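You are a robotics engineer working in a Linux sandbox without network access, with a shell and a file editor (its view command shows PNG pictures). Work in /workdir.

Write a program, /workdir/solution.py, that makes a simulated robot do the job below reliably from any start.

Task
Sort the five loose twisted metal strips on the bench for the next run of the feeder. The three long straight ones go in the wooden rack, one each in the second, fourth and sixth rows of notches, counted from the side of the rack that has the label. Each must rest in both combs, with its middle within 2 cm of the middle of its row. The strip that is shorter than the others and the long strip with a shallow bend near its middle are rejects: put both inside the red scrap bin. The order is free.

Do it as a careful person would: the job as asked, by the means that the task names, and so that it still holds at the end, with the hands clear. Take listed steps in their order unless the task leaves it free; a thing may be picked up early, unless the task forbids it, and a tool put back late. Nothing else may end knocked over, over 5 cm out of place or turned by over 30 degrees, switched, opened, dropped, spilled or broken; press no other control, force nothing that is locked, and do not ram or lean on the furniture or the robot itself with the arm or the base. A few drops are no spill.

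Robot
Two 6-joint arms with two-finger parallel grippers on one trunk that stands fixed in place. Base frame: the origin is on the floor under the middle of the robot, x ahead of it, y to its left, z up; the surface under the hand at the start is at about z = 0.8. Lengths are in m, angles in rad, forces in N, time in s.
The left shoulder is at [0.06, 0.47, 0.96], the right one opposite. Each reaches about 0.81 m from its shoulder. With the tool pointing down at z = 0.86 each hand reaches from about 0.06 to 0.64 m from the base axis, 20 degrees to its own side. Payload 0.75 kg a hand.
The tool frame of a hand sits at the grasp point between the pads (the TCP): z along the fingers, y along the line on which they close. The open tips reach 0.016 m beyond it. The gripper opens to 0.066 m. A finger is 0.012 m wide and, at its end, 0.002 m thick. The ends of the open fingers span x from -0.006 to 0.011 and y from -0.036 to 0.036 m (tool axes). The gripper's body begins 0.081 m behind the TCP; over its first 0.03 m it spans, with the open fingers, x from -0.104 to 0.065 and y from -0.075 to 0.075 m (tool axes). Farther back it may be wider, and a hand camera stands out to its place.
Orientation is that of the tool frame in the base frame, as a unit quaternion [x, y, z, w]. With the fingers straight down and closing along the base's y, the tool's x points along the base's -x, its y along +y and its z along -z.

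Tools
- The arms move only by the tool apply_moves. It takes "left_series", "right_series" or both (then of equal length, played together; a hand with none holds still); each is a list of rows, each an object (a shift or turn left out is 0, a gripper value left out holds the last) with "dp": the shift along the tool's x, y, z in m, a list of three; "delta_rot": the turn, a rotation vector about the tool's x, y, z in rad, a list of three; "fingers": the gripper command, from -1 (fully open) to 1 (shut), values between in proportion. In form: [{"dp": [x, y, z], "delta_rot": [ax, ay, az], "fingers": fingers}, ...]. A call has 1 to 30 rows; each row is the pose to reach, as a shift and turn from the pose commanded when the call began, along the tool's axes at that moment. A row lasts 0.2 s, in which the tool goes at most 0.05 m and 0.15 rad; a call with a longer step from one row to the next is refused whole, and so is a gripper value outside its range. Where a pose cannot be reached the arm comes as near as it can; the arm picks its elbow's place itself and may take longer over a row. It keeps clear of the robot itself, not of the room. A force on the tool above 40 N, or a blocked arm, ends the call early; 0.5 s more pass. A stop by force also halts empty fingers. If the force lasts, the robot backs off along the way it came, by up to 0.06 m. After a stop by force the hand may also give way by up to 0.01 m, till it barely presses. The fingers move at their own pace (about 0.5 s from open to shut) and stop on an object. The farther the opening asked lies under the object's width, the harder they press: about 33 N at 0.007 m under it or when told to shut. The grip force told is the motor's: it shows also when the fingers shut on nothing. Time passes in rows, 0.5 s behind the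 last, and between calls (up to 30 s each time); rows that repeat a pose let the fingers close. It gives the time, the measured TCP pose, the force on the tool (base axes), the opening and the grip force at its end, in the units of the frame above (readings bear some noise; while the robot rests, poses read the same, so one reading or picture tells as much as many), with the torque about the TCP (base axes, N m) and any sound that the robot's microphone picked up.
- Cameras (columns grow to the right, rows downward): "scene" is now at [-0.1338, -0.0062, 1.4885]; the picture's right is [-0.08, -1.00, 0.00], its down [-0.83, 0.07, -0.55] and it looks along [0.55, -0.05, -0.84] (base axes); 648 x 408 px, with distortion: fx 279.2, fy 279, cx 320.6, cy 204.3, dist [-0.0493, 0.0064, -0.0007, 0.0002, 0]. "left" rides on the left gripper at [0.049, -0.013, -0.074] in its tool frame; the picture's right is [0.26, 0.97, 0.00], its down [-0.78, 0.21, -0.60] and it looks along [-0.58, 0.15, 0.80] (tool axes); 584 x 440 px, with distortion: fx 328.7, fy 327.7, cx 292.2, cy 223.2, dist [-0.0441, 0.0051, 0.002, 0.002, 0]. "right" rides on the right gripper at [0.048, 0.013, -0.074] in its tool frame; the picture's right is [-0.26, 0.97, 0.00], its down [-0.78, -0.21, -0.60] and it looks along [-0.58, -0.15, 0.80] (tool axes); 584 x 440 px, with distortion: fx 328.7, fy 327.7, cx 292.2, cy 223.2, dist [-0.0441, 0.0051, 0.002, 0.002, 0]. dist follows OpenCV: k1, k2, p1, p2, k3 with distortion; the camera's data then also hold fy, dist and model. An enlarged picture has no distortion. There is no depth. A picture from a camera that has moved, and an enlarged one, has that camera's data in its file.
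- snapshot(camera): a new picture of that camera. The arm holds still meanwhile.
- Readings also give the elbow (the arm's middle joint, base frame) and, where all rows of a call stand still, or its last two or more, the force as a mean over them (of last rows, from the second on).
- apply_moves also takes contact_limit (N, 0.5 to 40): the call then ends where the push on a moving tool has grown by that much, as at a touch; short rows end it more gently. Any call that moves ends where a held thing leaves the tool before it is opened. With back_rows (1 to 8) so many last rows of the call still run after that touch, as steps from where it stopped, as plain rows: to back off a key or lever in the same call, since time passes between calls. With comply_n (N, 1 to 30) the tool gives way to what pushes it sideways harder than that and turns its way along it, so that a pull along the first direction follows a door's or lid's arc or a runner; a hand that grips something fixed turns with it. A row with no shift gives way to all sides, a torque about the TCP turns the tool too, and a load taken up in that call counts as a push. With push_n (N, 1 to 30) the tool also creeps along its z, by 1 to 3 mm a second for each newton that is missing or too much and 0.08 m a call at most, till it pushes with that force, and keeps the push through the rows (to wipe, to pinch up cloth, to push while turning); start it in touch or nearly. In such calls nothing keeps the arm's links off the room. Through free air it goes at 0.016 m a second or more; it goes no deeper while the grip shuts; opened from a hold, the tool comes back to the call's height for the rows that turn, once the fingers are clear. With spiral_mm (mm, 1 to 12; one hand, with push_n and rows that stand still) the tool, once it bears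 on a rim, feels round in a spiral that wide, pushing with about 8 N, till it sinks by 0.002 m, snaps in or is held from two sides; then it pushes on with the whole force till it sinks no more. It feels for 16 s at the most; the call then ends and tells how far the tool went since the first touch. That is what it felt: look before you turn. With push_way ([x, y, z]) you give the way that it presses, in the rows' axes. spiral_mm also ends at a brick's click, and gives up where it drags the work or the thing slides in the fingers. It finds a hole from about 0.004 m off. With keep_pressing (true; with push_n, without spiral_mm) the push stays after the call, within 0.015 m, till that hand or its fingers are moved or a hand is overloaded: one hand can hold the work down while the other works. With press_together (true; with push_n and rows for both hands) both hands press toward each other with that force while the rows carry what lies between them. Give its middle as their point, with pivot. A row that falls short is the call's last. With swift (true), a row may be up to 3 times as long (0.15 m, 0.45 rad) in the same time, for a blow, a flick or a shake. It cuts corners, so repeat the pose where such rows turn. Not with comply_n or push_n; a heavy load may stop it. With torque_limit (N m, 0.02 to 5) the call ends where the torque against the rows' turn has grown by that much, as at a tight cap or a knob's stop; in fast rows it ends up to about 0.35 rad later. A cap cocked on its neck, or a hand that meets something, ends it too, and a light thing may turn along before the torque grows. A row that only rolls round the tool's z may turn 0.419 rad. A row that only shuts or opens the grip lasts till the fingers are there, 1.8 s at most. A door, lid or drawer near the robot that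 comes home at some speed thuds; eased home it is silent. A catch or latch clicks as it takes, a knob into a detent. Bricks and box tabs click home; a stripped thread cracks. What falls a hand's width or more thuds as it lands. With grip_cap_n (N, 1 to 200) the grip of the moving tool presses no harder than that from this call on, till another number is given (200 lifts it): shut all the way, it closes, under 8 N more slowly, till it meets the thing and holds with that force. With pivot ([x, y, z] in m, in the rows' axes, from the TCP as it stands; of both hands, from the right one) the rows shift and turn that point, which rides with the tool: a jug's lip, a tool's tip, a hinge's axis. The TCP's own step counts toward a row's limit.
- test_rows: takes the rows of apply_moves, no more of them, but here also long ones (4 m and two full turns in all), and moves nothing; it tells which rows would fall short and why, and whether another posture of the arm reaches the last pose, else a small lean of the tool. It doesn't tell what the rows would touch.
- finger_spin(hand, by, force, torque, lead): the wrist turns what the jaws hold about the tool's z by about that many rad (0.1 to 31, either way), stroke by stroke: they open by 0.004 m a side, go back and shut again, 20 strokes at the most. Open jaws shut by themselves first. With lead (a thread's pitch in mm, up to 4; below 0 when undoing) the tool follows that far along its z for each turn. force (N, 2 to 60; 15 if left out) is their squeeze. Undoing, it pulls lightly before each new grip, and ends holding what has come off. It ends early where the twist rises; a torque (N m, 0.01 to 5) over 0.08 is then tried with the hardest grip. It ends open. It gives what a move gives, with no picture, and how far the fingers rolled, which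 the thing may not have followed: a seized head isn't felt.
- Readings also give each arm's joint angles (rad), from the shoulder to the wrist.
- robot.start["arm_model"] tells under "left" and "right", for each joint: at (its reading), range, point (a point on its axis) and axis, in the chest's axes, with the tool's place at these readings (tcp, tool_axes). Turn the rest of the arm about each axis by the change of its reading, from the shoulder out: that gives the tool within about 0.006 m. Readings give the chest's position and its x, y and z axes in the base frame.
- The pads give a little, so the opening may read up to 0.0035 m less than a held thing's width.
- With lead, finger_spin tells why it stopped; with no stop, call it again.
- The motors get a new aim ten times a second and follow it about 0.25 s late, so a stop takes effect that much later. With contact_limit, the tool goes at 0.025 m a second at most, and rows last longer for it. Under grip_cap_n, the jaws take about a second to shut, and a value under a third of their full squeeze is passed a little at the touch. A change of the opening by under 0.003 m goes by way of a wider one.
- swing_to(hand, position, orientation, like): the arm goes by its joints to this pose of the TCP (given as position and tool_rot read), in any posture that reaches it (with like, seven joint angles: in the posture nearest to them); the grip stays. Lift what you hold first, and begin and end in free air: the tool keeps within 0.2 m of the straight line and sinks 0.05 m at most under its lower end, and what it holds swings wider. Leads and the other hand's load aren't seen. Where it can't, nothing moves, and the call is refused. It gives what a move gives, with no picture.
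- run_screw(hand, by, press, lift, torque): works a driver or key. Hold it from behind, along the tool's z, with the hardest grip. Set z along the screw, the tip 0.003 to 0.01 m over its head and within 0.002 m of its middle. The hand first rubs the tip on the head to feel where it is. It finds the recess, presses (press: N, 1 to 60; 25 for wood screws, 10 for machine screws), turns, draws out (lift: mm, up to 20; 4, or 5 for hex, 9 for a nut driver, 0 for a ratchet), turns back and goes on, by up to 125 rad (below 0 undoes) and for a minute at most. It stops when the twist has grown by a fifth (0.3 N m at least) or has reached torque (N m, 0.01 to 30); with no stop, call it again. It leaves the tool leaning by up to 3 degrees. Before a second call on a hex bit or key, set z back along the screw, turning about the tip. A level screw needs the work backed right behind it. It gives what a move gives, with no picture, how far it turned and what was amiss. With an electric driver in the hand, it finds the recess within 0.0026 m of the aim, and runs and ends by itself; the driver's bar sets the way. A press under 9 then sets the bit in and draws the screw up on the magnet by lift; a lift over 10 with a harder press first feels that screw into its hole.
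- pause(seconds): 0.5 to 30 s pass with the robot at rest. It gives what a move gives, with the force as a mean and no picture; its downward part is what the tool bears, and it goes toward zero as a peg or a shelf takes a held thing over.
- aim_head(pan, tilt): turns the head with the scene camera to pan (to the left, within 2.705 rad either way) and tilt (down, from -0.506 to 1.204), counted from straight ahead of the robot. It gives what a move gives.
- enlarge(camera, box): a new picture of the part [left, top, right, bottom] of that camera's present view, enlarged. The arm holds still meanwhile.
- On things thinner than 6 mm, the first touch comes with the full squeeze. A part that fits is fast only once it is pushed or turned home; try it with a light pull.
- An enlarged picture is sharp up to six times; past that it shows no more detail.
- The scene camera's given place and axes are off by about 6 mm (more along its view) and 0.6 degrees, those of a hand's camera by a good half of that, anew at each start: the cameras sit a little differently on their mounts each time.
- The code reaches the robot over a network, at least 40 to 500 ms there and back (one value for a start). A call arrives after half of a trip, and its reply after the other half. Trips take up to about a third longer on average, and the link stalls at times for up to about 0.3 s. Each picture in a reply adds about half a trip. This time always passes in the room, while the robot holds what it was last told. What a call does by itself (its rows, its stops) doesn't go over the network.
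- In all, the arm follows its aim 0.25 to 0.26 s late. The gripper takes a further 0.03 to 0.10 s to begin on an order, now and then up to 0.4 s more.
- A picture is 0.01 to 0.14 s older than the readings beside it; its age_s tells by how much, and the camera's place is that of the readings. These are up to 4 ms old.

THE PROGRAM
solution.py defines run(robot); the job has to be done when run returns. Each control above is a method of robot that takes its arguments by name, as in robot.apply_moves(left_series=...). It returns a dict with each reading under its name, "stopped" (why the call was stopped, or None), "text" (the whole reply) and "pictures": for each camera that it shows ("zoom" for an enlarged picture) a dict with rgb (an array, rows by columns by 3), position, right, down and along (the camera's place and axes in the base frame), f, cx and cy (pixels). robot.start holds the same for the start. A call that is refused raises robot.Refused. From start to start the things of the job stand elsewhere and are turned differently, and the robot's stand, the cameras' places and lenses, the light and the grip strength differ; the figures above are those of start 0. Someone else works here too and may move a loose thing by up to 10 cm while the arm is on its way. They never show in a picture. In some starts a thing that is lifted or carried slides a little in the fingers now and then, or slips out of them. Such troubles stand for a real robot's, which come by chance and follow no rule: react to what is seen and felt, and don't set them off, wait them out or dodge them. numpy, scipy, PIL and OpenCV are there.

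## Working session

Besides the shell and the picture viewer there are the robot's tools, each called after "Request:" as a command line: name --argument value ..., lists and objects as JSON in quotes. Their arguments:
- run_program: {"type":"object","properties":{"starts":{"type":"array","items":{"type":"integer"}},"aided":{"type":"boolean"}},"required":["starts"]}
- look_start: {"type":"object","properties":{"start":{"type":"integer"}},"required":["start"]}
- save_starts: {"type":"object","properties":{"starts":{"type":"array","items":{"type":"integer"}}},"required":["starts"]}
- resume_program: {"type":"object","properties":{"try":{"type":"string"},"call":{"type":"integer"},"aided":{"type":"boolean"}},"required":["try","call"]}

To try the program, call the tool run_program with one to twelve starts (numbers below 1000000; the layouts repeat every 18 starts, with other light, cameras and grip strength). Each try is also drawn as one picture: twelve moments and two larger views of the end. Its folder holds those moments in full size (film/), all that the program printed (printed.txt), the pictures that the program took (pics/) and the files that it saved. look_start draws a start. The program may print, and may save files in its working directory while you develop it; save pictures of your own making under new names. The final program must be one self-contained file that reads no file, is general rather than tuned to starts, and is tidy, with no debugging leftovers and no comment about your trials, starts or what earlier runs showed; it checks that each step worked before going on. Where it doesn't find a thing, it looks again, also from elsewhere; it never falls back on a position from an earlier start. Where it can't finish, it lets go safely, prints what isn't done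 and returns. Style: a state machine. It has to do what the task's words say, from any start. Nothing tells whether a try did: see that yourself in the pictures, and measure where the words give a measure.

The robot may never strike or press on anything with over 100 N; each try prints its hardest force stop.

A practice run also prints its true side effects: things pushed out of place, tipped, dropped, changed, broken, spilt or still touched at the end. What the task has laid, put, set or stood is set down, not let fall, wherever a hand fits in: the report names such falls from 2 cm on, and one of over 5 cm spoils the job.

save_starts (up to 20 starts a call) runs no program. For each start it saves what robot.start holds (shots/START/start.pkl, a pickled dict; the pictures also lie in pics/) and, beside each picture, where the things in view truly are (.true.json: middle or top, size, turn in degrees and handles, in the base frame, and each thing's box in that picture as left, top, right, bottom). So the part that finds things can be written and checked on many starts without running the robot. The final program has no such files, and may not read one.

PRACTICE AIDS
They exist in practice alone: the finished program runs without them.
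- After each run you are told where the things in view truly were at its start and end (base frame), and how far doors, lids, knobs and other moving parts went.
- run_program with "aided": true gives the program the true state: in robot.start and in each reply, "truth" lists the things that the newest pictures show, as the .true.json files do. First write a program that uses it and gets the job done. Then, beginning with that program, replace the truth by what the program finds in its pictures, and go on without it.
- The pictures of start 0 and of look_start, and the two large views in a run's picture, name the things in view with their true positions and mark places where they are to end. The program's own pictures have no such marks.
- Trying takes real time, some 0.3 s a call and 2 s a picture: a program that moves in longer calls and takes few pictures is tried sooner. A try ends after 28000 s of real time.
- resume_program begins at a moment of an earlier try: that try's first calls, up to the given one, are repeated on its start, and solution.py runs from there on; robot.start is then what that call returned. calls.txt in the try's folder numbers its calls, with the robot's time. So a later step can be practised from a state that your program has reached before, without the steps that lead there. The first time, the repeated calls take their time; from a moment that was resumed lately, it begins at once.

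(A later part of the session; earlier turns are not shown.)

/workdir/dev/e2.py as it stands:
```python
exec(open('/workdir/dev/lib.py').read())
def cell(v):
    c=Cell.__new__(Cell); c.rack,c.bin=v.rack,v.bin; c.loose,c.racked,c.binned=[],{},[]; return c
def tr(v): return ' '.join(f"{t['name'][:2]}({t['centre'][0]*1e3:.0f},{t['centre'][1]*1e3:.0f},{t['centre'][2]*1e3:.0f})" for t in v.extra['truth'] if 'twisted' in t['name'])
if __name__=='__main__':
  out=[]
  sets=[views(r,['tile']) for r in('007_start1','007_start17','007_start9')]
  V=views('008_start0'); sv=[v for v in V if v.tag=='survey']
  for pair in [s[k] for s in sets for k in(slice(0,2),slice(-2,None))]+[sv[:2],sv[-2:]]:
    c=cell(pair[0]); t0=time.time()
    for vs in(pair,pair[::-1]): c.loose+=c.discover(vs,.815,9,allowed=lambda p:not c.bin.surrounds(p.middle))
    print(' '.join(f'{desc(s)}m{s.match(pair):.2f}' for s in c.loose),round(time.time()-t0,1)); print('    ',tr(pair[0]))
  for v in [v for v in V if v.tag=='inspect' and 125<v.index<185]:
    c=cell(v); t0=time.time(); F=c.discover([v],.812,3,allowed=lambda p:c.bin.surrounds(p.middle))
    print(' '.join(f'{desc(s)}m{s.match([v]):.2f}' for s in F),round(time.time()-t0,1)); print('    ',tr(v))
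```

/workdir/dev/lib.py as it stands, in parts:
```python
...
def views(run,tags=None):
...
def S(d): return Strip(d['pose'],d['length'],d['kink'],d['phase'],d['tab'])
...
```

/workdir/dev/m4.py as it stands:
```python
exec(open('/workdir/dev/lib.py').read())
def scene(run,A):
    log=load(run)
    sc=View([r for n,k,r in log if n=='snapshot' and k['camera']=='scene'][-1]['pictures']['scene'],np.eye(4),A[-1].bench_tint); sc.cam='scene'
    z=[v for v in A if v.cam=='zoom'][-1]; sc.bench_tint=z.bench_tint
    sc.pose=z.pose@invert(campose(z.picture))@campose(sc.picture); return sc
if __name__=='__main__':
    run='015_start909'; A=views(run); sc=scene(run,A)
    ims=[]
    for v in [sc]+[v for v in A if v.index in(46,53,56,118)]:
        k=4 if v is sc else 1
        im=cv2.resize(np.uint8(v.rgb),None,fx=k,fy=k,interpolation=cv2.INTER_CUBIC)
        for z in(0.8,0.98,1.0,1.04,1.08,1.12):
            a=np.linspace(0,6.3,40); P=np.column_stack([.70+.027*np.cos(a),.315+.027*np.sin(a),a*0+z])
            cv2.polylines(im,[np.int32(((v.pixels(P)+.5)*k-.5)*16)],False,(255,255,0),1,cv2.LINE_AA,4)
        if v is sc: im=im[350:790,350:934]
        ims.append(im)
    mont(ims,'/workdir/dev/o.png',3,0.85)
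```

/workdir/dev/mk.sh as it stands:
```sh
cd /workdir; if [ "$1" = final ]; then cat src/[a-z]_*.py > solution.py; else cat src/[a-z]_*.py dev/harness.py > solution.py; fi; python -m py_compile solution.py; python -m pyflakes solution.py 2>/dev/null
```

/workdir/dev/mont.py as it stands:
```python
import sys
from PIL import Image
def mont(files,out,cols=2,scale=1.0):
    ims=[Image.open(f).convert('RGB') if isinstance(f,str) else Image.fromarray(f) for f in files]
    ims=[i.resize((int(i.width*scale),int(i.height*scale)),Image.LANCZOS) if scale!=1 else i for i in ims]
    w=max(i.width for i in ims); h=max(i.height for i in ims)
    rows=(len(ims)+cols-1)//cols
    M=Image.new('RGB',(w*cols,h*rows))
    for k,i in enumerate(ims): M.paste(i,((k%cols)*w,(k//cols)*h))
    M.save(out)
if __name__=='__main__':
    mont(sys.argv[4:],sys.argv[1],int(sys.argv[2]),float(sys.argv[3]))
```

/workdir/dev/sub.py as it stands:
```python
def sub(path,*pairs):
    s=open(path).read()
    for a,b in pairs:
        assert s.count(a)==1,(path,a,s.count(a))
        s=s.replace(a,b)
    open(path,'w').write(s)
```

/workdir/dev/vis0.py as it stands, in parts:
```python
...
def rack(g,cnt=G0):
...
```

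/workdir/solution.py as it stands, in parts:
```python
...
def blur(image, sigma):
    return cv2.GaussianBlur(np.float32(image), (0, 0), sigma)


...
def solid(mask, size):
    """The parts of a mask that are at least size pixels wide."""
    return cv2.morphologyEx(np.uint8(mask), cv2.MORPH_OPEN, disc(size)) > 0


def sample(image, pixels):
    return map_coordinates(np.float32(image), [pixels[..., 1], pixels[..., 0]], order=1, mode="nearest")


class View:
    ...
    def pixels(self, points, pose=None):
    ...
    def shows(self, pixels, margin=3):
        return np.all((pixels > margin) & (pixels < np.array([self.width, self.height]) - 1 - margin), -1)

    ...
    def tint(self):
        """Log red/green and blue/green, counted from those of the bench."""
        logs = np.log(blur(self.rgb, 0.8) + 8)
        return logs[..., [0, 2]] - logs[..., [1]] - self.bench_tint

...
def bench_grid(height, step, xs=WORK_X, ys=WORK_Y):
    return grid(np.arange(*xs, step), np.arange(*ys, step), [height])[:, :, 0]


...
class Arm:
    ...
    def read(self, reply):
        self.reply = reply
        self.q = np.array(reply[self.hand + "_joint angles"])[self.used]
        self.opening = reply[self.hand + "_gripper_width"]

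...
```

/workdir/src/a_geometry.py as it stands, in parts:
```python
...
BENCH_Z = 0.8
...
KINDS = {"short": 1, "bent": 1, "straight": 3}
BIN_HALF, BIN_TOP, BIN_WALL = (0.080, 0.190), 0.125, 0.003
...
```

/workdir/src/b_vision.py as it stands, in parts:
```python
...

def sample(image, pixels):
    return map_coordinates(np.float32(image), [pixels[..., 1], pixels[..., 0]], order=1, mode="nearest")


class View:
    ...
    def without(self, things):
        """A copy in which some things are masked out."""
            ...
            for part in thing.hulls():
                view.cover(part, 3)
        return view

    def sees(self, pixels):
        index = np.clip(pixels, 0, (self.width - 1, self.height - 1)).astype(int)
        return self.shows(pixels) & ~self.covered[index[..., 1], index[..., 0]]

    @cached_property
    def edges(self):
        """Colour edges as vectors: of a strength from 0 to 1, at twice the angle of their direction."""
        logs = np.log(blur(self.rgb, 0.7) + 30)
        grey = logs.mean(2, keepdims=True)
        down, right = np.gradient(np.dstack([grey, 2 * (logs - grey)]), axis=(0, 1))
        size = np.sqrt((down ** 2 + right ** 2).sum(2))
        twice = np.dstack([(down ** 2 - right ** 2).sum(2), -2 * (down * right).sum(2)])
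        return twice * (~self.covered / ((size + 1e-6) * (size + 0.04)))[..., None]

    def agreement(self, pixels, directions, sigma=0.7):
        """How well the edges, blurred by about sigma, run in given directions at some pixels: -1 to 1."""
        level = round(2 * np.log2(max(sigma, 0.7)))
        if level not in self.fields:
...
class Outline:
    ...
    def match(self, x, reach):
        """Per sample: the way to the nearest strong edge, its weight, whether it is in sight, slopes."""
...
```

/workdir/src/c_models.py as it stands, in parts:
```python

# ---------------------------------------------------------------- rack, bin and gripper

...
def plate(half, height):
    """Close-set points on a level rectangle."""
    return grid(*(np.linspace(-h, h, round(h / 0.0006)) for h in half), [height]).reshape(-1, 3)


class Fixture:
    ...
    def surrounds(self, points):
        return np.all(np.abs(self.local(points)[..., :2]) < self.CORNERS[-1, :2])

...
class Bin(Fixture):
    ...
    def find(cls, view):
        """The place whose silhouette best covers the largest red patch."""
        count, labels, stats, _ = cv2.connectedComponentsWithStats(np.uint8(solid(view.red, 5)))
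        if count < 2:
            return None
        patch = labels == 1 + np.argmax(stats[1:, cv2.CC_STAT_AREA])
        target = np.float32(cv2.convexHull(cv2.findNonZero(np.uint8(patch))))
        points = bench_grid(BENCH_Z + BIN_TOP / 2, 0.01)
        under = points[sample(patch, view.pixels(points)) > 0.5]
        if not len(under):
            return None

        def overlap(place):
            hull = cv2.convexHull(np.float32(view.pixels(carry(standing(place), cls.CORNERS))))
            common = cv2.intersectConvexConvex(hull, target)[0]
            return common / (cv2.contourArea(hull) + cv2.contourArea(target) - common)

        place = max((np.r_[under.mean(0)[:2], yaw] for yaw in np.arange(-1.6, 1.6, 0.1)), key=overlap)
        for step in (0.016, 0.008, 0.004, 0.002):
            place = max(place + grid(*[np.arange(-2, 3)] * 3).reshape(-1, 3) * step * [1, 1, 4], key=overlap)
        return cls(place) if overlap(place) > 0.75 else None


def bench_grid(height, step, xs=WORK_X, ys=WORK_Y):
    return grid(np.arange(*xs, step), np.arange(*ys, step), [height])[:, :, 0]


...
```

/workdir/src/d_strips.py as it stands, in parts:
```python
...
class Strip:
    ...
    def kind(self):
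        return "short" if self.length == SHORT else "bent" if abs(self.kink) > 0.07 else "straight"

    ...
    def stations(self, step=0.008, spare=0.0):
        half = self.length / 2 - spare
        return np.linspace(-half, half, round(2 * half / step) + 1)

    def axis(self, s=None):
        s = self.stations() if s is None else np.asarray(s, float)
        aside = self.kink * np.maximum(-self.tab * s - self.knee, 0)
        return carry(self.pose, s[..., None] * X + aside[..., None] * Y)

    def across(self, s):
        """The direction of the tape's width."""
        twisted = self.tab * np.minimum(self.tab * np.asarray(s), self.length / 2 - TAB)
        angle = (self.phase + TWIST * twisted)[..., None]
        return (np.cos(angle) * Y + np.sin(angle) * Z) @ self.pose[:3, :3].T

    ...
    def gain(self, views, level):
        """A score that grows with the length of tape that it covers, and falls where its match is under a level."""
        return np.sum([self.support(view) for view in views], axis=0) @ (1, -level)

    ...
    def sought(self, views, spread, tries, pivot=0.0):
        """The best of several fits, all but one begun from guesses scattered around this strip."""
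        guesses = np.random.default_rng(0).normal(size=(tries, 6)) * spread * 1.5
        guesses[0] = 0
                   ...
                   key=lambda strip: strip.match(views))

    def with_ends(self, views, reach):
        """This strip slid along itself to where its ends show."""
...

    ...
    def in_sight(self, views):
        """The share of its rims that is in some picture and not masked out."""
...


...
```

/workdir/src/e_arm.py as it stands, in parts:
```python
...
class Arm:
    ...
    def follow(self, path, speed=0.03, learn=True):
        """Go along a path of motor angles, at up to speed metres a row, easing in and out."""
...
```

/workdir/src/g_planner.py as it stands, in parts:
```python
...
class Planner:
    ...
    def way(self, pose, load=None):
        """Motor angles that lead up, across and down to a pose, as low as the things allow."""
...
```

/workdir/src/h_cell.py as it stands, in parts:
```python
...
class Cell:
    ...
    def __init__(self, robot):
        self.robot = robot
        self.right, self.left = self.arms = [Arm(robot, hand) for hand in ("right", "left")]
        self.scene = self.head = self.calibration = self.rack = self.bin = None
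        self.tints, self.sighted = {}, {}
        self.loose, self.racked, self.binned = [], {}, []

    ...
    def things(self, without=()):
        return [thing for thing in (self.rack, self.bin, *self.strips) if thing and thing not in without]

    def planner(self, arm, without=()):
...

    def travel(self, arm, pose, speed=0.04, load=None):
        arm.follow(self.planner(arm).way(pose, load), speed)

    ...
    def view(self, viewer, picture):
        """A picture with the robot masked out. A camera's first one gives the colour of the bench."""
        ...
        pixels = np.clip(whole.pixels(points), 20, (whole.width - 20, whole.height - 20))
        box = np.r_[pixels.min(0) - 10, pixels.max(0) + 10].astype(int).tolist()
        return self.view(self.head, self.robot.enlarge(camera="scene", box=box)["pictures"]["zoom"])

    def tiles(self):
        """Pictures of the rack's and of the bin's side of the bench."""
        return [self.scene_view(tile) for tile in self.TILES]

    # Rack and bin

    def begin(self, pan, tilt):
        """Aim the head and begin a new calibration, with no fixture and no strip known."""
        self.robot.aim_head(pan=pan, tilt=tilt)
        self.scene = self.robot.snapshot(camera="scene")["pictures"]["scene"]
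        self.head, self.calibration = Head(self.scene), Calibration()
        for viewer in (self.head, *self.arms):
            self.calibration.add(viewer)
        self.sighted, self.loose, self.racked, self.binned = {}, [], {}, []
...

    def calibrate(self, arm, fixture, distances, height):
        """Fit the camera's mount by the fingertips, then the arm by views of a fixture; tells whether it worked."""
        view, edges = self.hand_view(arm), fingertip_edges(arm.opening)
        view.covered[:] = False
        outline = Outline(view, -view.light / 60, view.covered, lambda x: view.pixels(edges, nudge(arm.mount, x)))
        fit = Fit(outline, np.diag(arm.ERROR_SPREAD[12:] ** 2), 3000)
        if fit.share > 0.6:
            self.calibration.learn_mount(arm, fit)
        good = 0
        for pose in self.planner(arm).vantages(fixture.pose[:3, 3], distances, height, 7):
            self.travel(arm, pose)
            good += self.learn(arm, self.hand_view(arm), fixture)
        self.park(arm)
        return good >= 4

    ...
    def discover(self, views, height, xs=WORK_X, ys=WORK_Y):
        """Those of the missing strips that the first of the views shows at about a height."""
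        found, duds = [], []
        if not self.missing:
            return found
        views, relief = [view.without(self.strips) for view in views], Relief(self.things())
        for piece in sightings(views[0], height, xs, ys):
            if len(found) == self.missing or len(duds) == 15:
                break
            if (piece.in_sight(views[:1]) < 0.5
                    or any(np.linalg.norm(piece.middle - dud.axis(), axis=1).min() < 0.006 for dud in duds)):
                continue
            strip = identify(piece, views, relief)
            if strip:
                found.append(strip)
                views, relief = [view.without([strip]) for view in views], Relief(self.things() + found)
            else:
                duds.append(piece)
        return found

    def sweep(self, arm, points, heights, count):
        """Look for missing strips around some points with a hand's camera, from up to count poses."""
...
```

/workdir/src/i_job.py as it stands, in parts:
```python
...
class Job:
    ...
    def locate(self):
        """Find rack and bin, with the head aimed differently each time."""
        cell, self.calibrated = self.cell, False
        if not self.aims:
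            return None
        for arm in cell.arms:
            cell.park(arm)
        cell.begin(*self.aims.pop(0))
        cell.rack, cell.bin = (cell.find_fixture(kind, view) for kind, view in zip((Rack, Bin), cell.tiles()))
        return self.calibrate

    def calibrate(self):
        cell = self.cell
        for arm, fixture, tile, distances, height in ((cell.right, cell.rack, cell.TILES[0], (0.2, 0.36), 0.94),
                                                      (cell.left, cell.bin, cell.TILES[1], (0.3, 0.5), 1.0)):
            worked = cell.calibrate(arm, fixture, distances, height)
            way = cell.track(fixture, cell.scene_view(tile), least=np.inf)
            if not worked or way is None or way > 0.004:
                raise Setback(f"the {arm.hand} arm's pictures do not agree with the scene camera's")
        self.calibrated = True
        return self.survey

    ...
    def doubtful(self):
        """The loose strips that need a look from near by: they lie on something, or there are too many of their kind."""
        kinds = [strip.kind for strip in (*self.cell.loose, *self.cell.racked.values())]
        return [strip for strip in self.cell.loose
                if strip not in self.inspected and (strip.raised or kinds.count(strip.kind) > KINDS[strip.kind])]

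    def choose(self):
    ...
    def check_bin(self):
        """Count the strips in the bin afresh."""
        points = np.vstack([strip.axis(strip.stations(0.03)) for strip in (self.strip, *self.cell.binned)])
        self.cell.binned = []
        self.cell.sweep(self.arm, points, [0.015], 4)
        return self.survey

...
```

View /workdir/dev/o.png

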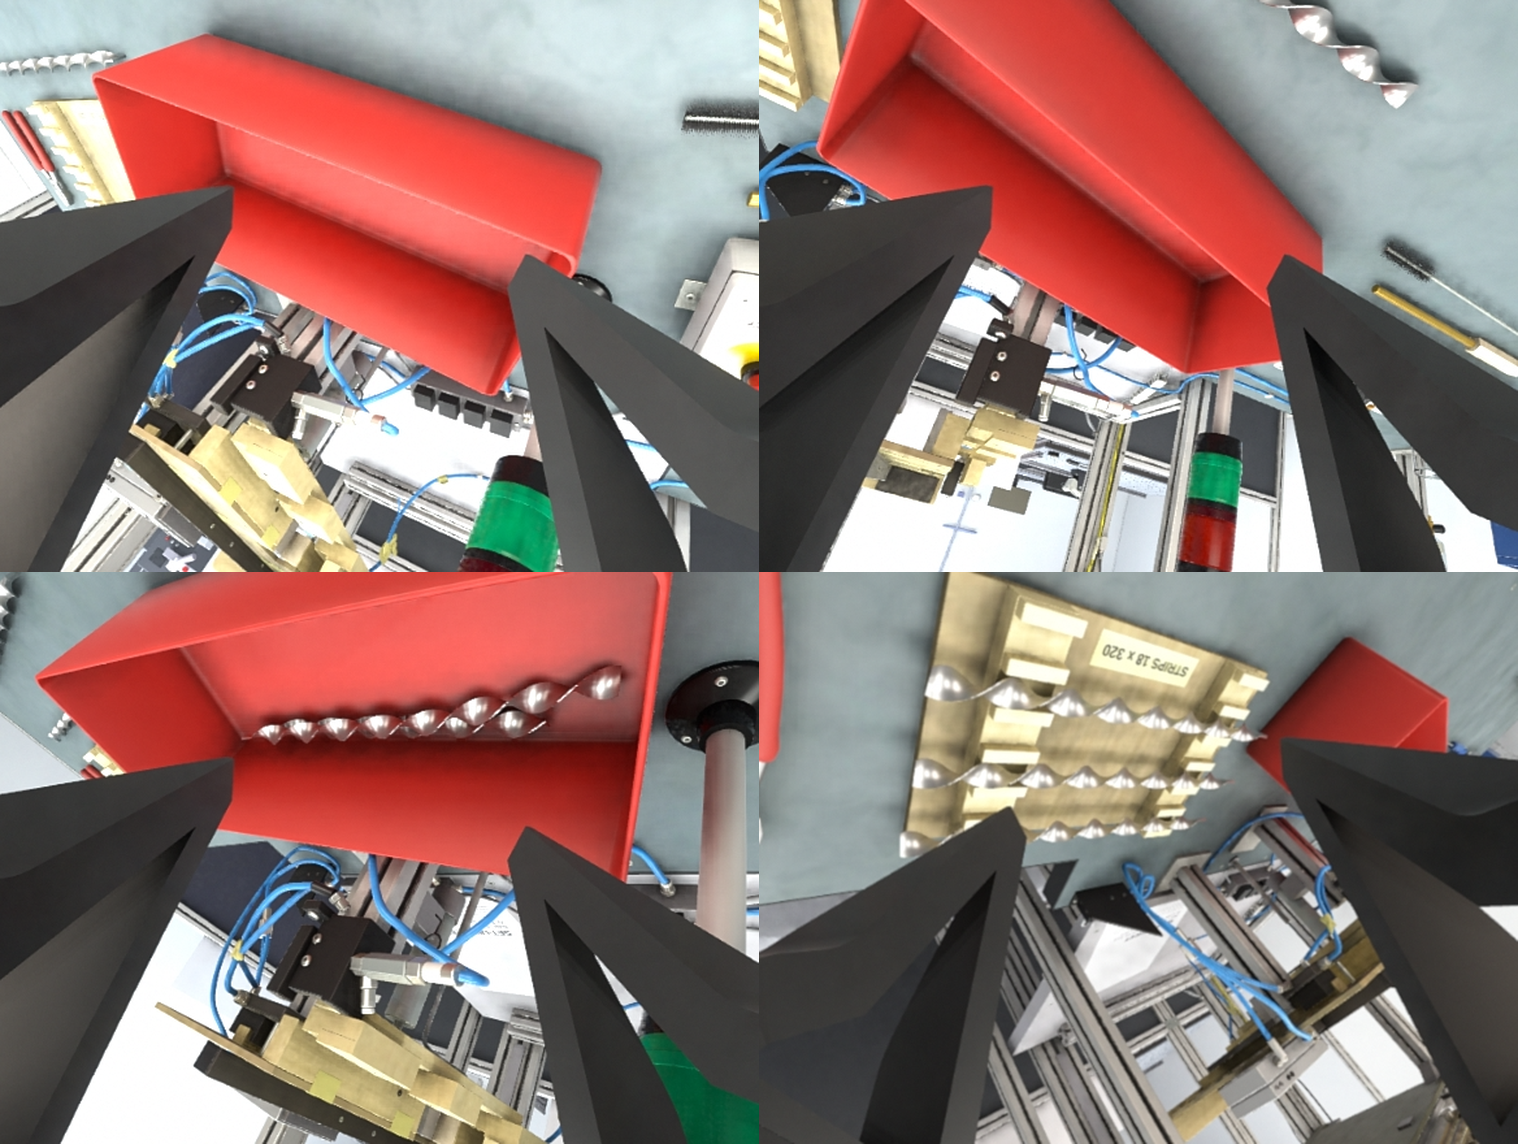

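```bash
cd /workdir && export OMP_NUM_THREADS=1; rm -rf bak/src4; cp -r src bak/src4; cp solution.py bak/sol_015.py; cat > dev/m10.py <<'E'
exec(open('/workdir/dev/m4.py').read().split('if __name')[0])
import os
for run in sorted(os.listdir('runs'))[-24:]:
    A=views(run); v=scene(run,A)
    P=bench_grid(1.022,0.004,(0.4,0.9),(-0.2,0.7)); q=v.pixels(P)
    t0,t1=sample(v.tint[...,0],q),sample(v.tint[...,1],q)
    g=solid((t0<-0.4)&(t1<0.15)&v.shows(q),5)
    c,l,s,_=cv2.connectedComponentsWithStats(np.uint8(g))
    print(run,[((P[l==k].mean(0)[:2]-A[-1].rack.place[:2]).round(3),int(s[k,4]),np.median(t0[l==k]).round(2),np.median(t1[l==k]).round(2)) for k in range(1,c)])
E
python dev/m10.py | sed 's/np.float32//g; s/array//g'; cat dev/p1.py
```

```text
013_start20 [(([0.069, 0.606]), 233, (-1.58), (-0.4))]
013_start22 [(([0.073, 0.606]), 211, (-1.55), (-0.4))]
013_start3 [(([0.071, 0.607]), 230, (-1.53), (-0.41))]
013_start41 [(([0.069, 0.607]), 203, (-1.39), (-0.4))]
013_start60 [(([0.066, 0.606]), 221, (-1.57), (-0.38))]
013_start79 [(([0.071, 0.605]), 229, (-1.72), (-0.42))]
014_start101 [(([0.07 , 0.605]), 214, (-1.63), (-0.4))]
014_start1010 [(([0.068, 0.607]), 241, (-1.51), (-0.35))]
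014_start1111 [(([0.069, 0.606]), 209, (-1.51), (-0.39))]
014_start1212 [(([0.069, 0.607]), 218, (-1.7), (-0.39))]
014_start202 [(([0.072, 0.606]), 201, (-1.54), (-0.41))]
014_start303 [(([0.062, 0.605]), 213, (-1.44), (-0.4))]
014_start404 [(([0.071, 0.605]), 224, (-1.52), (-0.41))]
014_start505 [(([0.075, 0.604]), 217, (-1.6), (-0.44))]
014_start606 [(([0.078, 0.604]), 198, (-1.41), (-0.4))]
014_start707 [(([0.067, 0.606]), 209, (-1.74), (-0.43))]
014_start808 [(([0.069, 0.607]), 231, (-1.59), (-0.45))]
014_start909 [(([0.072, 0.606]), 233, (-1.43), (-0.41))]
015_start101 [(([0.07 , 0.605]), 212, (-1.54), (-0.41))]
015_start1111 [(([0.07 , 0.606]), 208, (-1.53), (-0.39))]
015_start1212 [(([0.069, 0.607]), 219, (-1.58), (-0.39))]
015_start505 [(([0.074, 0.604]), 217, (-1.66), (-0.44))]
015_start808 [(([0.07 , 0.607]), 235, (-1.51), (-0.45))]
015_start909 [(([0.073, 0.606]), 233, (-1.43), (-0.41))]
exec(open('/workdir/dev/lib.py').read())
def plan(n,only='bin'):
    rb=FakeRobot(n); rack,bin_,S=true_layout(n); L=Arm(rb,'left'); R=Arm(rb,'right')
    rows=list(ROWS); o=[]
    for s in sorted(S,key=lambda s:(list(KINDS).index(s.kind),-s.middle[0])):
        if only=='bin' and s.kind=='straight': continue
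        S.remove(s); t0=time.time()
        goal=RowGoal(rack,rows.pop(0)) if s.kind=='straight' else BinGoal(bin_)
        P=Planner(R if s.kind=='straight' else L,[rack,bin_]+S)
        g=P.grasp(s,goal,lambda t:0)
        if g is None: o.append(f'{s.kind} none'); continue
        t,tc=P.release(s,g,goal); dt=time.time()-t0
        s2=s.carried(t@invert(g)); fall=s2.middle[2]-.812; low=s2.axis()[:,2].min()-.812
        m=lambda t,o:[int(1e3*a) for a,l in zip(P.MARGINS,P.lifts(t[None],o,P.MARGINS)[:,0]) if l<1e-4][:1]
        o.append(f"{s.kind[:2]} st{(s.middle-g[:3,3])@s.pose[:3,0]*1e3:4.0f} c{tc:3.0f} lean{np.int32(np.degrees(t[:2,2]))} m{m(t,goal.opening)} fall {fall*1e3:2.0f}/{low*1e3:2.0f} x{goal.fixture.local(s2.middle)[0]*1e3:3.0f} str{P.arm.stretch(frame(Z*goal.hover)@t):.2f}")
        if s.kind!='straight': s2=Strip(shifted(s2.level,Z*(.812-s2.middle[2])),s2.length,s2.kink,0,s2.tab)
        S.append(s2)
    print(n,' | '.join(o))
if __name__=='__main__':
    for n in map(int,sys.argv[2:]): plan(n,sys.argv[1])
```

```bash
cd /workdir && cat dev/k7.py; cat dev/sub.py; grep -h "check_bin" runs/01[345]*/trace.txt | cut -c1-200 | awk 'NR%2==0' | head -30
```

```text
# offline: bin views
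exec(open('/workdir/dev/e2.py').read().split("if __name__")[0])
def one(run):
  o=[]
  for v in views(run,['check_bin']):
    c=cell(v); t0=time.time(); F=c.discover([v],.815,(.44,.72),(-.14,.42))
    o.append(f"{run[9:]} "+' '.join(f'{desc(s).split(" y")[0]})m{s.match([v]):.2f}' for s in F)+f' {time.time()-t0:.0f}s | '+' '.join(t for t in tr(v).split() if t[0]!='t' and int(t[3:6])>440))
  return '\n'.join(o)
import multiprocessing as mp
for x in mp.Pool(2).imap(one,sys.argv[1:]): print(x,flush=True)
def sub(path,*pairs):
    s=open(path).read()
    for a,b in pairs:
        assert s.count(a)==1,(path,a,s.count(a))
        s=s.replace(a,b)
    open(path,'w').write(s)
171 275s c5 check_bin ben(480,212,813 y96.1 p-0) sho(570,254,813 y95.4 p0) Tbe(486,212,813 y94) Tsh(570,255,813 y96) 
163 254s c4 check_bin ben(526,81,813 y88.2 p0) sho(555,114,813 y87.9 p0) Tbe(533,79,813 y91) Tsh(556,113,813 y88) 
168 285s c5 check_bin str(642,61,812 y89.9 p0) sho(619,91,813 y89.5 p0) Tbe(638,80,812 y90) Tsh(617,111,813 y90) 
167 282s c7 check_bin sho(568,147,813 y90.7 p0) Tsh(587,148,813 y87) 
166 310s c5 check_bin ben(568,151,813 y89.0 p0) Tbe(570,130,821 y89) 
176 292s c5 check_bin sho(620,99,813 y82.5 p0) sho(615,168,813 y78.1 p0) Tbe(609,119,822 y84) Tsh(613,161,813 y79) 
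137 241s c4 check_bin sho(570,249,813 y94.4 p0) Tsh(573,255,813 y95) 
116 198s c3 check_bin sho(571,113,813 y88.7 p0) Tsh(573,113,813 y88) 
137 254s c4 check_bin sho(576,168,813 y87.2 p0) Tsh(573,163,813 y87) 
116 193s c3 check_bin sho(575,110,813 y89.5 p0) Tsh(574,112,813 y90) 
120 185s c3 check_bin sho(576,183,813 y91.2 p0) Tsh(572,181,813 y92) 
119 187s c3 check_bin sho(569,211,813 y89.4 p0) Tsh(575,213,813 y89) 
120 187s c3 check_bin sho(562,136,813 y92.1 p0) Tsh(562,132,813 y93) 
122 189s c3 check_bin sho(590,192,813 y90.4 p0) Tsh(587,197,813 y91) 
120 188s c3 check_bin sho(582,137,813 y90.8 p0) Tsh(579,134,813 y90) 
115 212s c3 check_bin sho(626,108,813 y90.1 p0) Tsh(627,110,813 y90) 
162 281s c3 check_bin sho(646,150,813 y68.6 p0) Tsh(651,151,813 y69) 
134 243s c7 check_bin sho(573,128,813 y89.7 p0) Tsh(578,129,813 y89) 
119 232s c7 check_bin sho(570,110,813 y88.9 p0) Tsh(573,110,813 y89) 
124 257s c6 check_bin sho(579,170,813 y90.1 p0) Tsh(575,162,813 y90) 
116 220s c7 check_bin sho(562,133,813 y91.8 p0) Tsh(562,130,813 y93) 
122 251s c7 check_bin sho(625,109,813 y90.2 p-0) Tsh(627,110,813 y91) 
168 302s c6 check_bin sho(634,107,813 y74.5 p-0) Tsh(639,112,813 y74) 
```

```bash
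cd /workdir && cat src/f_calibration.py
```

```text
# ---------------------------------------------------------------- calibration

class Head:
    """The scene camera, with a nudge to its stated pose as its errors."""

    ERROR_SPREAD = np.r_[[0.008] * 3, [0.011] * 3]
    hand = "scene"

    def __init__(self, picture):
        self.stated, self.errors, self.q = camera_pose(picture), np.zeros(6), None

    def camera(self, q=None, errors=None):
        return nudge(self.stated, self.errors if errors is None else errors)


class Calibration:
    """Solves together for the errors of the arms and cameras and for the places of rack and bin.

    Each observation is a function of some of these unknowns that should be zero,
    with the information that weighs it.
    """

    READING_NOISE = np.diag(np.r_[[0.0005] * 3, [0.0015] * 3] ** 2)

    def __init__(self):
        self.blocks, self.observations = {}, []
        self.values, self.first, self.spread = np.zeros(0), np.zeros(0), np.zeros(0)
        self.covariance = np.zeros((0, 0))

    def add(self, thing):
        values, spread = ((thing.place, (0.02, 0.02, 0.07)) if isinstance(thing, Fixture)
                          else (thing.errors, thing.ERROR_SPREAD))
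        self.blocks[thing] = np.arange(len(values)) + len(self.values)
        self.values, self.first = np.r_[self.values, values], np.r_[self.first, values]
        self.spread = np.r_[self.spread, spread]
        self.covariance = np.pad(self.covariance, (0, len(values)))
        self.covariance[self.blocks[thing], self.blocks[thing]] = np.square(spread)

    def relation(self, viewer, fixture, seen_from):
        """The unknowns involved, and by how much they put the camera off seen_from, a pose in the fixture's axes."""
        q, axes = viewer.q, fixture.pose

        def miss(values):
            return gap(axes @ seen_from, axes @ invert(standing(values[-3:])) @ viewer.camera(q, values[:-3]))

        return np.r_[self.blocks[viewer], self.blocks[fixture]], miss

    def look(self, viewer, view, fixture):
        """Fit a nudge to the camera by a fixture in its picture, as large as the present doubts allow; or None."""
        index, miss = self.relation(viewer, fixture, invert(fixture.pose) @ view.pose)
        slopes = jacobian(miss, self.values[index])[1]
        doubt = slopes @ self.covariance[np.ix_(index, index)] @ slopes.T + 4 * self.READING_NOISE
        return fixture.fit(view, lambda x: nudge(view.pose, x), doubt, 5000)

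    def learn(self, viewer, view, fixture, fit):
        """Take in where a fit saw a fixture."""
        information = fit.information / 4
        if viewer.q is not None:
            information = information @ np.linalg.inv(np.eye(6) + self.READING_NOISE @ information)
        seen_from = invert(fixture.pose) @ nudge(view.pose, fit.x)
        self.observations.append((*self.relation(viewer, fixture, seen_from), information))
        self.solve()
        view.pose = viewer.camera()

    def learn_mount(self, arm, fit):
        """Take in where a fit of the fingertips has the camera on its mount."""
        information = fit.information / 4
        information = information @ np.linalg.inv(np.eye(6) + self.READING_NOISE @ information)
        self.observations.append((self.blocks[arm][12:], lambda values: values - fit.x, information))
        self.solve()

    def solve(self):
        for _ in range(3):
            normal = np.diag(self.spread ** -2.0)
            pull = normal @ (self.first - self.values)
            for index, miss, information in self.observations:
                off, slopes = jacobian(miss, self.values[index])
                fresh = miss is self.observations[-1][1]
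                trust = information / (1 if fresh else 1 + off @ information @ off / 30)
                normal[np.ix_(index, index)] += slopes.T @ trust @ slopes
                pull[index] -= slopes.T @ trust @ off
            self.covariance = np.linalg.inv(normal)
            step = self.covariance @ pull
            self.values = self.values + step
            if np.abs(step).max() < 0.002:
                break
        for thing, index in self.blocks.items():
            if isinstance(thing, Fixture):
                thing.place = self.values[index]
            else:
                thing.errors = self.values[index]
```

```bash
cd /workdir && export OMP_NUM_THREADS=1; cat > dev/m11.py <<'E'
exec(open('/workdir/dev/lib.py').read())
import os
ROLLED=(0.008,0.004,0.02,0.05,0.8,0.03)
def one(run):
    V=views(run,['check_bin']); 
    if not V: return run
    k0=V[0].extra['strip']['pose']; first=[v for v in V if np.allclose(v.extra['strip']['pose'],k0)]; second=[v for v in V if v not in first]
    if not second: return run
    a=S(first[0].extra['strip']); b=S(second[0].extra['strip'])
    a1=a.sought(first[:1],ROLLED,16).with_ends(first[:1],.03); o=f"{run[2:]} {len(second)} {a.kind[:2]} {a1.match(first[:1]):.2f}"
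    for vs in (second[:1],first[:1]):
        b1=b.sought(vs,ROLLED,16).with_ends(vs,.03); w=[v.without([b1]) for v in vs]
        a2=a1.sought(w,ROLLED,12)
        o+=f" | new {b1.match(vs):.2f} g{b1.gain(vs,.2)/a1.gain(first[:1],.2):.2f} d{np.int32((b1.middle-b.middle)*1e3)} old {a2.match(w):.2f} s{a2.in_sight(w):.2f} s0{a1.in_sight(w):.2f}"
    T=[np.int32(np.array(t['centre'])*1e3) for t in second[0].extra['truth'] if 'twisted' in t['name'] and t['name'][0] in 'sb']
    return o+f" T{T[0]-T[1] if len(T)==2 else T}"
import multiprocessing as mp
for x in mp.Pool(2).imap(one,sorted(os.listdir('runs'))[-24:]): print(x,flush=True)
E
time python dev/m11.py
```

```text
3_start20 1 sh 0.42 | new 0.41 g1.08 d[ -7   0 -13] old 0.43 s0.92 s00.92 | new 0.03 g-0.69 d[-25  -2   2] old 0.42 s0.98 s00.98 T[84 43  0]
3_start22 1 sh 0.45 | new 0.35 g0.83 d[-19   4 -12] old 0.25 s0.51 s00.52 | new 0.33 g0.64 d[-3 -6 -7] old 0.17 s0.03 s00.03 T[23 34  0]
3_start3 1 sh 0.43 | new 0.47 g1.41 d[ 10  11 -10] old 0.43 s0.92 s00.61 | new 0.32 g0.67 d[-8  2 -5] old 0.15 s0.23 s00.00 T[-21  31   1]
3_start41 3 sh 0.46 | new 0.44 g1.29 d[-16   2  -8] old 0.39 s0.40 s00.39 | new 0.34 g0.69 d[  2  12 -11] old 0.10 s0.26 s00.00 T[13 42 -6]
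3_start60 3 sh 0.43 | new 0.37 g0.90 d[-12   7  -4] old 0.43 s0.42 s00.37 | new 0.36 g0.84 d[ 1 17 -6] old 0.14 s0.27 s00.00 T[ 8 44 -8]
3_start79 1 sh 0.45 | new 0.38 g0.87 d[-5 -2 -7] old 0.35 s0.40 s00.40 | new 0.34 g0.67 d[-20   4  -4] old 0.16 s0.18 s00.00 T[ 4 42 -9]
014_start101
4_start1010 1 sh 0.38 | new 0.35 g0.99 d[ -8   0 -10] old 0.40 s0.93 s00.92 | new 0.08 g-0.26 d[-20  -6  12] old 0.38 s1.00 s01.00 T[94 40  0]
4_start1111 1 sh 0.48 | new 0.45 g0.84 d[  3  -1 -11] old 0.45 s0.56 s00.45 | new 0.40 g0.82 d[ -8   0 -15] old 0.27 s0.22 s00.00 T[-17  35   1]
4_start1212 1 sh 0.52 | new 0.45 g0.72 d[-15  -2  -5] old 0.39 s0.62 s00.27 | new 0.32 g0.48 d[ -7   1 -12] old 0.29 s0.24 s00.00 T[13 33 -5]
4_start202 1 sh 0.46 | new 0.09 g-0.57 d[-9  1  1] old 0.48 s0.74 s00.09 | new 0.39 g0.79 d[-3  0 -7] old 0.08 s0.58 s00.00 T[26 35  0]
4_start303 1 sh 0.48 | new 0.34 g0.64 d[  0  25 -16] old 0.47 s0.87 s00.51 | new 0.33 g0.55 d[ 11   3 -12] old 0.14 s0.26 s00.00 T[16 27  0]
4_start404 1 sh 0.49 | new 0.46 g1.08 d[ -8   2 -15] old 0.53 s0.91 s00.56 | new 0.35 g0.65 d[  7   7 -14] old 0.24 s0.22 s00.00 T[21 33  0]
4_start505 1 sh 0.41 | new 0.09 g-0.42 d[13 -4  7] old 0.33 s0.69 s00.93 | new 0.28 g0.45 d[-20   2  -2] old 0.07 s0.05 s00.00 T[ 13  75 -11]
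4_start606 1 sh 0.49 | new 0.47 g0.84 d[-26 -17  -8] old 0.41 s0.62 s00.99 | new 0.39 g0.77 d[ -3   2 -17] old 0.23 s0.22 s00.00 T[12 45 -8]
4_start707 1 sh 0.46 | new 0.43 g0.87 d[-38  -3 -10] old 0.37 s0.86 s01.00 | new 0.19 g-0.00 d[ 2 -7 -8] old 0.46 s0.52 s00.49 T[28 37  0]
4_start808 1 sh 0.45 | new 0.45 g1.16 d[ -9   4 -14] old 0.45 s0.85 s00.39 | new 0.40 g0.91 d[ 2  3 -9] old 0.11 s0.26 s00.00 T[15 28  0]
4_start909 1 sh 0.47 | new 0.17 g-0.07 d[-15  21  -7] old 0.30 s1.00 s00.38 | new 0.38 g0.78 d[-6  6 -8] old 0.09 s0.36 s00.00 T[22 21  0]
5_start101 1 sh 0.47 | new 0.40 g0.91 d[ -5   4 -15] old 0.47 s0.89 s00.39 | new 0.31 g0.55 d[-2  1 -3] old 0.05 s0.31 s00.00 T[ 28 -14   0]
5_start1111 4 sh 0.48 | new 0.44 g0.82 d[-1  2  1] old 0.32 s0.32 s00.27 | new 0.40 g0.79 d[  3   0 -13] old 0.26 s0.22 s00.00 T[ 0 30 -6]
5_start1212 1 sh 0.50 | new 0.52 g1.03 d[  0   1 -15] old 0.51 s0.77 s00.33 | new 0.38 g0.72 d[ 10   3 -12] old 0.26 s0.21 s00.00 T[15 33  0]
5_start505 1 sh 0.41 | new 0.34 g0.74 d[-22  -5 -12] old 0.11 s0.47 s00.76 | new 0.34 g0.71 d[-3  0 -3] old 0.08 s0.17 s00.00 T[29 39  0]
5_start808 1 sh 0.45 | new 0.41 g1.04 d[12  9 -9] old 0.38 s0.76 s00.23 | new 0.39 g0.81 d[ 5  3 -4] old 0.11 s0.30 s00.00 T[14 31  0]
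5_start909 1 sh 0.48 | new 0.47 g1.20 d[-2  2 -7] old 0.24 s0.31 s00.14 | new 0.34 g0.63 d[-7  0 -4] old 0.10 s0.55 s00.00 T[ 12 -16  -6]
real	1m36.640s
user	2m57.946s
sys	0m2.108s
```

```bash
cd /workdir && export OMP_NUM_THREADS=1; cat > dev/ed20.py <<'E'
import sys; sys.path.insert(0,'/workdir/dev')
from sub import sub
sub('src/b_vision.py',('''    @cached_property
    def wood(self):''','''    @cached_property
    def green(self):
        return (self.tint[..., 0] < -0.5) & (self.tint[..., 1] < 0.1)

    @cached_property
    def wood(self):'''))
sub('src/c_models.py',('''def bench_grid(height''','''class Feeder:
    """The space to keep out of behind the bin: the feeder and its signal tower, whose green lamp is at lamp."""

    LAMP_Z, TOWER_HALF, TOWER_TOP = BENCH_Z + 0.222, (0.03, 0.03), BENCH_Z + 0.33
    BODY_MIDDLE, BODY_HALF, BODY_TOP = (0.053, -0.25, 0), (0.05, 0.17), BENCH_Z + 0.45

    def __init__(self, lamp):
        self.lamp = lamp * [1, 1, 0]

    def tops(self):
        return self.lamp + np.vstack([plate(self.TOWER_HALF, self.TOWER_TOP) + X * 0.012,
                                      plate(self.BODY_HALF, self.BODY_TOP) + self.BODY_MIDDLE])

    @classmethod
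    def find(cls, view):
        points = bench_grid(cls.LAMP_Z, 0.004, (0.4, 0.9), (-0.2, 0.7))
        pixels = view.pixels(points)
        lamp = largest(solid((sample(view.green, pixels) > 0.5) & view.shows(pixels), 5))
        return cls(points[lamp].mean(0)) if lamp.any() else None


def bench_grid(height'''),
('''        count, labels, stats, _ = cv2.connectedComponentsWithStats(np.uint8(solid(view.red, 5)))
        if count < 2:
            return None
        patch = labels == 1 + np.argmax(stats[1:, cv2.CC_STAT_AREA])
        target = np.float32(cv2.convexHull(cv2.findNonZero(np.uint8(patch))))
        points = bench_grid(BENCH_Z + BIN_TOP / 2, 0.01)
        under = points[sample(patch, view.pixels(points)) > 0.5]
        if not len(under):
            return None
''','''        patch, points = largest(solid(view.red, 5)), bench_grid(BENCH_Z + BIN_TOP / 2, 0.01)
        under = points[sample(patch, view.pixels(points)) > 0.5]
        if not len(under):
            return None
        target = np.float32(cv2.convexHull(cv2.findNonZero(np.uint8(patch))))
'''),
('# ---------------------------------------------------------------- rack, bin and gripper','# ---------------------------------------------------------------- rack, bin, feeder and gripper'))
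sub('src/b_vision.py',('''def sample(image''','''def largest(mask):
    """The largest connected part of a mask."""
    labels = cv2.connectedComponents(np.uint8(mask))[1]
    return mask & (labels == np.bincount(labels[mask], minlength=1).argmax())


def sample(image'''))
sub('src/h_cell.py',('self.calibration = self.rack = self.bin = None','self.calibration = self.rack = self.bin = self.feeder = None'),
('''        return [thing for thing in (self.rack, self.bin, *self.strips) if thing and thing not in without]''',
'''        return [thing for thing in (self.rack, self.bin, self.feeder, *self.strips) if thing and thing not in without]'''),
('''        arm.follow(self.planner(arm).way(pose, load), speed)''','''        """Go to a pose over the things between. The feeder is too high for that: the poses themselves keep off it."""
        arm.follow(self.planner(arm, [self.feeder]).way(pose, load), speed)'''),
('''    # Rack and bin
''','''    # Rack, bin and feeder
'''),
('''    def calibrate(self, arm, fixture''','''    def find_feeder(self):
        self.feeder = Feeder.find(self.view(self.head, self.scene))

    def calibrate(self, arm, fixture'''))
sub('src/i_job.py',('''cell.tiles()))
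        return self.calibrate''','''cell.tiles()))
        cell.find_feeder()
        return self.calibrate'''),
('''scene camera's")
''','''scene camera's")
            cell.find_feeder()
'''),
('''        """The loose strips that need a look from near by: they lie on something, or there are too many of their kind."""
        kinds = [strip.kind for strip in (*self.cell.loose, *self.cell.racked.values())]
        return [strip for strip in self.cell.loose
                if strip not in self.inspected and (strip.raised or kinds.count(strip.kind) > KINDS[strip.kind])]
''','''        """The loose strips that need a look from near by: off the bench's top, or one too many of their kind."""
        cell = self.cell
        kinds = [strip.kind for strip in (*cell.loose, *cell.racked.values())]
        return [strip for strip in cell.loose if strip not in self.inspected
                and (strip.raised or cell.bin.surrounds(strip.middle) or kinds.count(strip.kind) > KINDS[strip.kind])]
'''),
('''        """Count the strips in the bin afresh."""
        points = np.vstack([strip.axis(strip.stations(0.03)) for strip in (self.strip, *self.cell.binned)])
        self.cell.binned = []
        self.cell.sweep(self.arm, points, [0.015], 4)
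''','''        """Count the strips in the bin afresh. One that was seen there before may now lie under the new one."""
        cell = self.cell
        earlier, cell.binned = cell.binned, []
        points = np.vstack([strip.axis(strip.stations(0.03)) for strip in (self.strip, *earlier)])
        cell.sweep(self.arm, points, [0.015], 4)
        if len(cell.binned) == 1:
            top, = cell.binned
            cell.binned += [strip for strip in earlier if strip.length != top.length and top.distance(strip) < 0.02]
'''))
sub('src/d_strips.py',('''    def across(self, s):''','''    def distance(self, other):
        """How far another strip's middle is from its axis."""
        return np.linalg.norm(self.axis() - other.middle, axis=1).min()

    def across(self, s):'''))
sub('src/h_cell.py',('''            if (piece.in_sight(views[:1]) < 0.5
                    or any(np.linalg.norm(piece.middle - dud.axis(), axis=1).min() < 0.006 for dud in duds)):
''','''            if piece.in_sight(views[:1]) < 0.5 or any(dud.distance(piece) < 0.006 for dud in duds):
'''))
sub('dev/p1.py',("[rack,bin_]+S)","[rack,bin_,Feeder(np.r_[rack.place[:2]+(.07,.606),0])]+S)"))
E
python dev/ed20.py && sh dev/mk.sh && (python dev/p1.py bin 0 1 2 3 4 5 6 7 8 & python dev/p1.py bin 9 10 11 12 13 14 15 16 17; wait)
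```

```text
(no output)
```

```bash
cd /workdir && export OMP_NUM_THREADS=1; sh dev/mk.sh; echo rc $?; grep -c Feeder solution.py; python dev/p1.py bin 0 1 2 3 4 5 6 7 8 > /tmp/a.txt & python dev/p1.py bin 9 10 11 12 13 14 15 16 17 > /tmp/b.txt; wait; cat /tmp/a.txt /tmp/b.txt
```

```text
rc 1
2
0 sh st -41 c  7 lean[27  4] m[8] fall 10/10 x-56 str0.56 | be st  26 c 18 lean[ 22 -10] m[6] fall 19/19 x-44 str0.57
1 sh st -41 c  6 lean[27  4] m[8] fall 10/10 x-56 str0.54 | be st  67 c 18 lean[19  3] m[6] fall 19/17 x-44 str0.57
2 sh st  -1 c  8 lean[22  2] m[8] fall 15/15 x-48 str0.52 | be st -16 c 11 lean[18  1] m[8] fall 18/18 x-44 str0.56
3 sh st  71 c 16 lean[27  0] m[6] fall  4/ 4 x 52 str0.57 | be st -17 c 40 lean[43  0] m[4] fall 23/23 x-44 str0.55
4 sh st -41 c 10 lean[22  0] m[8] fall 15/15 x 48 str0.57 | be st -18 c 13 lean[ 23 -13] m[8] fall 20/18 x 52 str0.57
5 sh st  -1 c 11 lean[27  0] m[8] fall 10/10 x-56 str0.57 | be st  24 c 17 lean[ 22 -13] m[6] fall 18/18 x-44 str0.56
6 sh st  -9 c 10 lean[22  0] m[8] fall 15/15 x 48 str0.57 | be st  65 c 11 lean[16  0] m[8] fall 18/18 x 44 str0.56
7 sh st -41 c 11 lean[27  0] m[6] fall  4/ 4 x 52 str0.56 | be st -25 c 16 lean[ 24 -13] m[8] fall 21/18 x 52 str0.57
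8 sh st  -1 c  8 lean[22  0] m[8] fall 15/15 x 48 str0.54 | be st  25 c 11 lean[16  0] m[8] fall 18/18 x 44 str0.56
9 sh st -41 c 33 lean[31 -8] m[4] fall  5/ 5 x-56 str0.57 | be st -21 c 48 lean[ 27 -22] m[4] fall 27/16 x-56 str0.58
10 sh st  31 c 12 lean[27  0] m[6] fall  4/ 4 x 52 str0.57 | be st  64 c 20 lean[ 17 -14] m[8] fall 25/25 x 40 str0.58
11 sh st  -1 c  8 lean[22  0] m[8] fall 12/12 x 48 str0.56 | be st -14 c 15 lean[23  0] m[8] fall 21/18 x 52 str0.57
12 sh st  -9 c  8 lean[27  0] m[8] fall 10/10 x-56 str0.57 | be st  24 c 12 lean[18  0] m[8] fall 18/18 x-44 str0.57
13 sh st  31 c 11 lean[27  0] m[6] fall  4/ 4 x 52 str0.56 | be st  26 c 18 lean[ 20 -14] m[6] fall 19/19 x 44 str0.57
14 sh st  -9 c 10 lean[22  0] m[8] fall 15/15 x 48 str0.57 | be st  61 c 12 lean[16  0] m[8] fall 18/18 x 40 str0.56
15 sh st  -1 c  9 lean[22  0] m[8] fall 15/15 x-48 str0.55 | be st  24 c 12 lean[18  0] m[8] fall 18/18 x-44 str0.57
16 sh st  71 c 16 lean[27  0] m[6] fall  4/ 4 x 52 str0.57 | be st -17 c 40 lean[43  0] m[4] fall 23/23 x-44 str0.55
17 sh st  34 c 11 lean[ 28 -13] m[8] fall 17/17 x 56 str0.56 | be st -57 c 15 lean[ 27 -10] m[8] fall 21/18 x 60 str0.57
```

```bash
cd /workdir && export OMP_NUM_THREADS=1; sed 's/(.07,.606)/(.37,.606)/' dev/p1.py > dev/p1b.py; python dev/p1b.py bin 3 7 9 10 16 > /tmp/a.txt &  sed 's/(.07,.606)/(.078,.606)/' dev/p1.py > dev/p1c.py;  python dev/p1c.py bin 3 7 9 10 16 > /tmp/b.txt; wait; cat /tmp/a.txt /tmp/b.txt; python -m pyflakes solution.py
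```

```text
3 sh st  71 c 16 lean[27  0] m[6] fall  4/ 4 x 52 str0.57 | be st -17 c 40 lean[43  0] m[4] fall 23/23 x-44 str0.55
7 sh st -41 c 11 lean[27  0] m[6] fall  4/ 4 x 52 str0.56 | be st -25 c 16 lean[ 24 -13] m[8] fall 21/18 x 52 str0.57
9 sh st -43 c 19 lean[ 24 -21] m[8] fall 13/13 x-56 str0.58 | be st -54 c 38 lean[ 24 -21] m[8] fall 26/18 x-60 str0.59
10 sh st  31 c 12 lean[27  0] m[6] fall  4/ 4 x 52 str0.57 | be st  64 c 20 lean[ 17 -14] m[8] fall 25/25 x 40 str0.58
16 sh st  71 c 16 lean[27  0] m[6] fall  4/ 4 x 52 str0.57 | be st -17 c 40 lean[43  0] m[4] fall 23/23 x-44 str0.55
3 sh st  71 c 16 lean[27  0] m[6] fall  4/ 4 x 52 str0.57 | be st -17 c 40 lean[43  0] m[4] fall 23/23 x-44 str0.55
7 sh st -41 c 11 lean[27  0] m[6] fall  4/ 4 x 52 str0.56 | be st -25 c 16 lean[ 24 -13] m[8] fall 21/18 x 52 str0.57
9 sh st  -3 c 29 lean[ 28 -22] m[4] fall  5/ 5 x-60 str0.57 | be st -21 c 45 lean[ 27 -22] m[4] fall 24/14 x-56 str0.58
10 sh st  31 c 12 lean[27  0] m[6] fall  4/ 4 x 52 str0.57 | be st  64 c 20 lean[ 17 -14] m[8] fall 25/25 x 40 str0.58
16 sh st  71 c 16 lean[27  0] m[6] fall  4/ 4 x 52 str0.57 | be st -17 c 40 lean[43  0] m[4] fall 23/23 x-44 str0.55
python3.13: No module named pyflakes
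```

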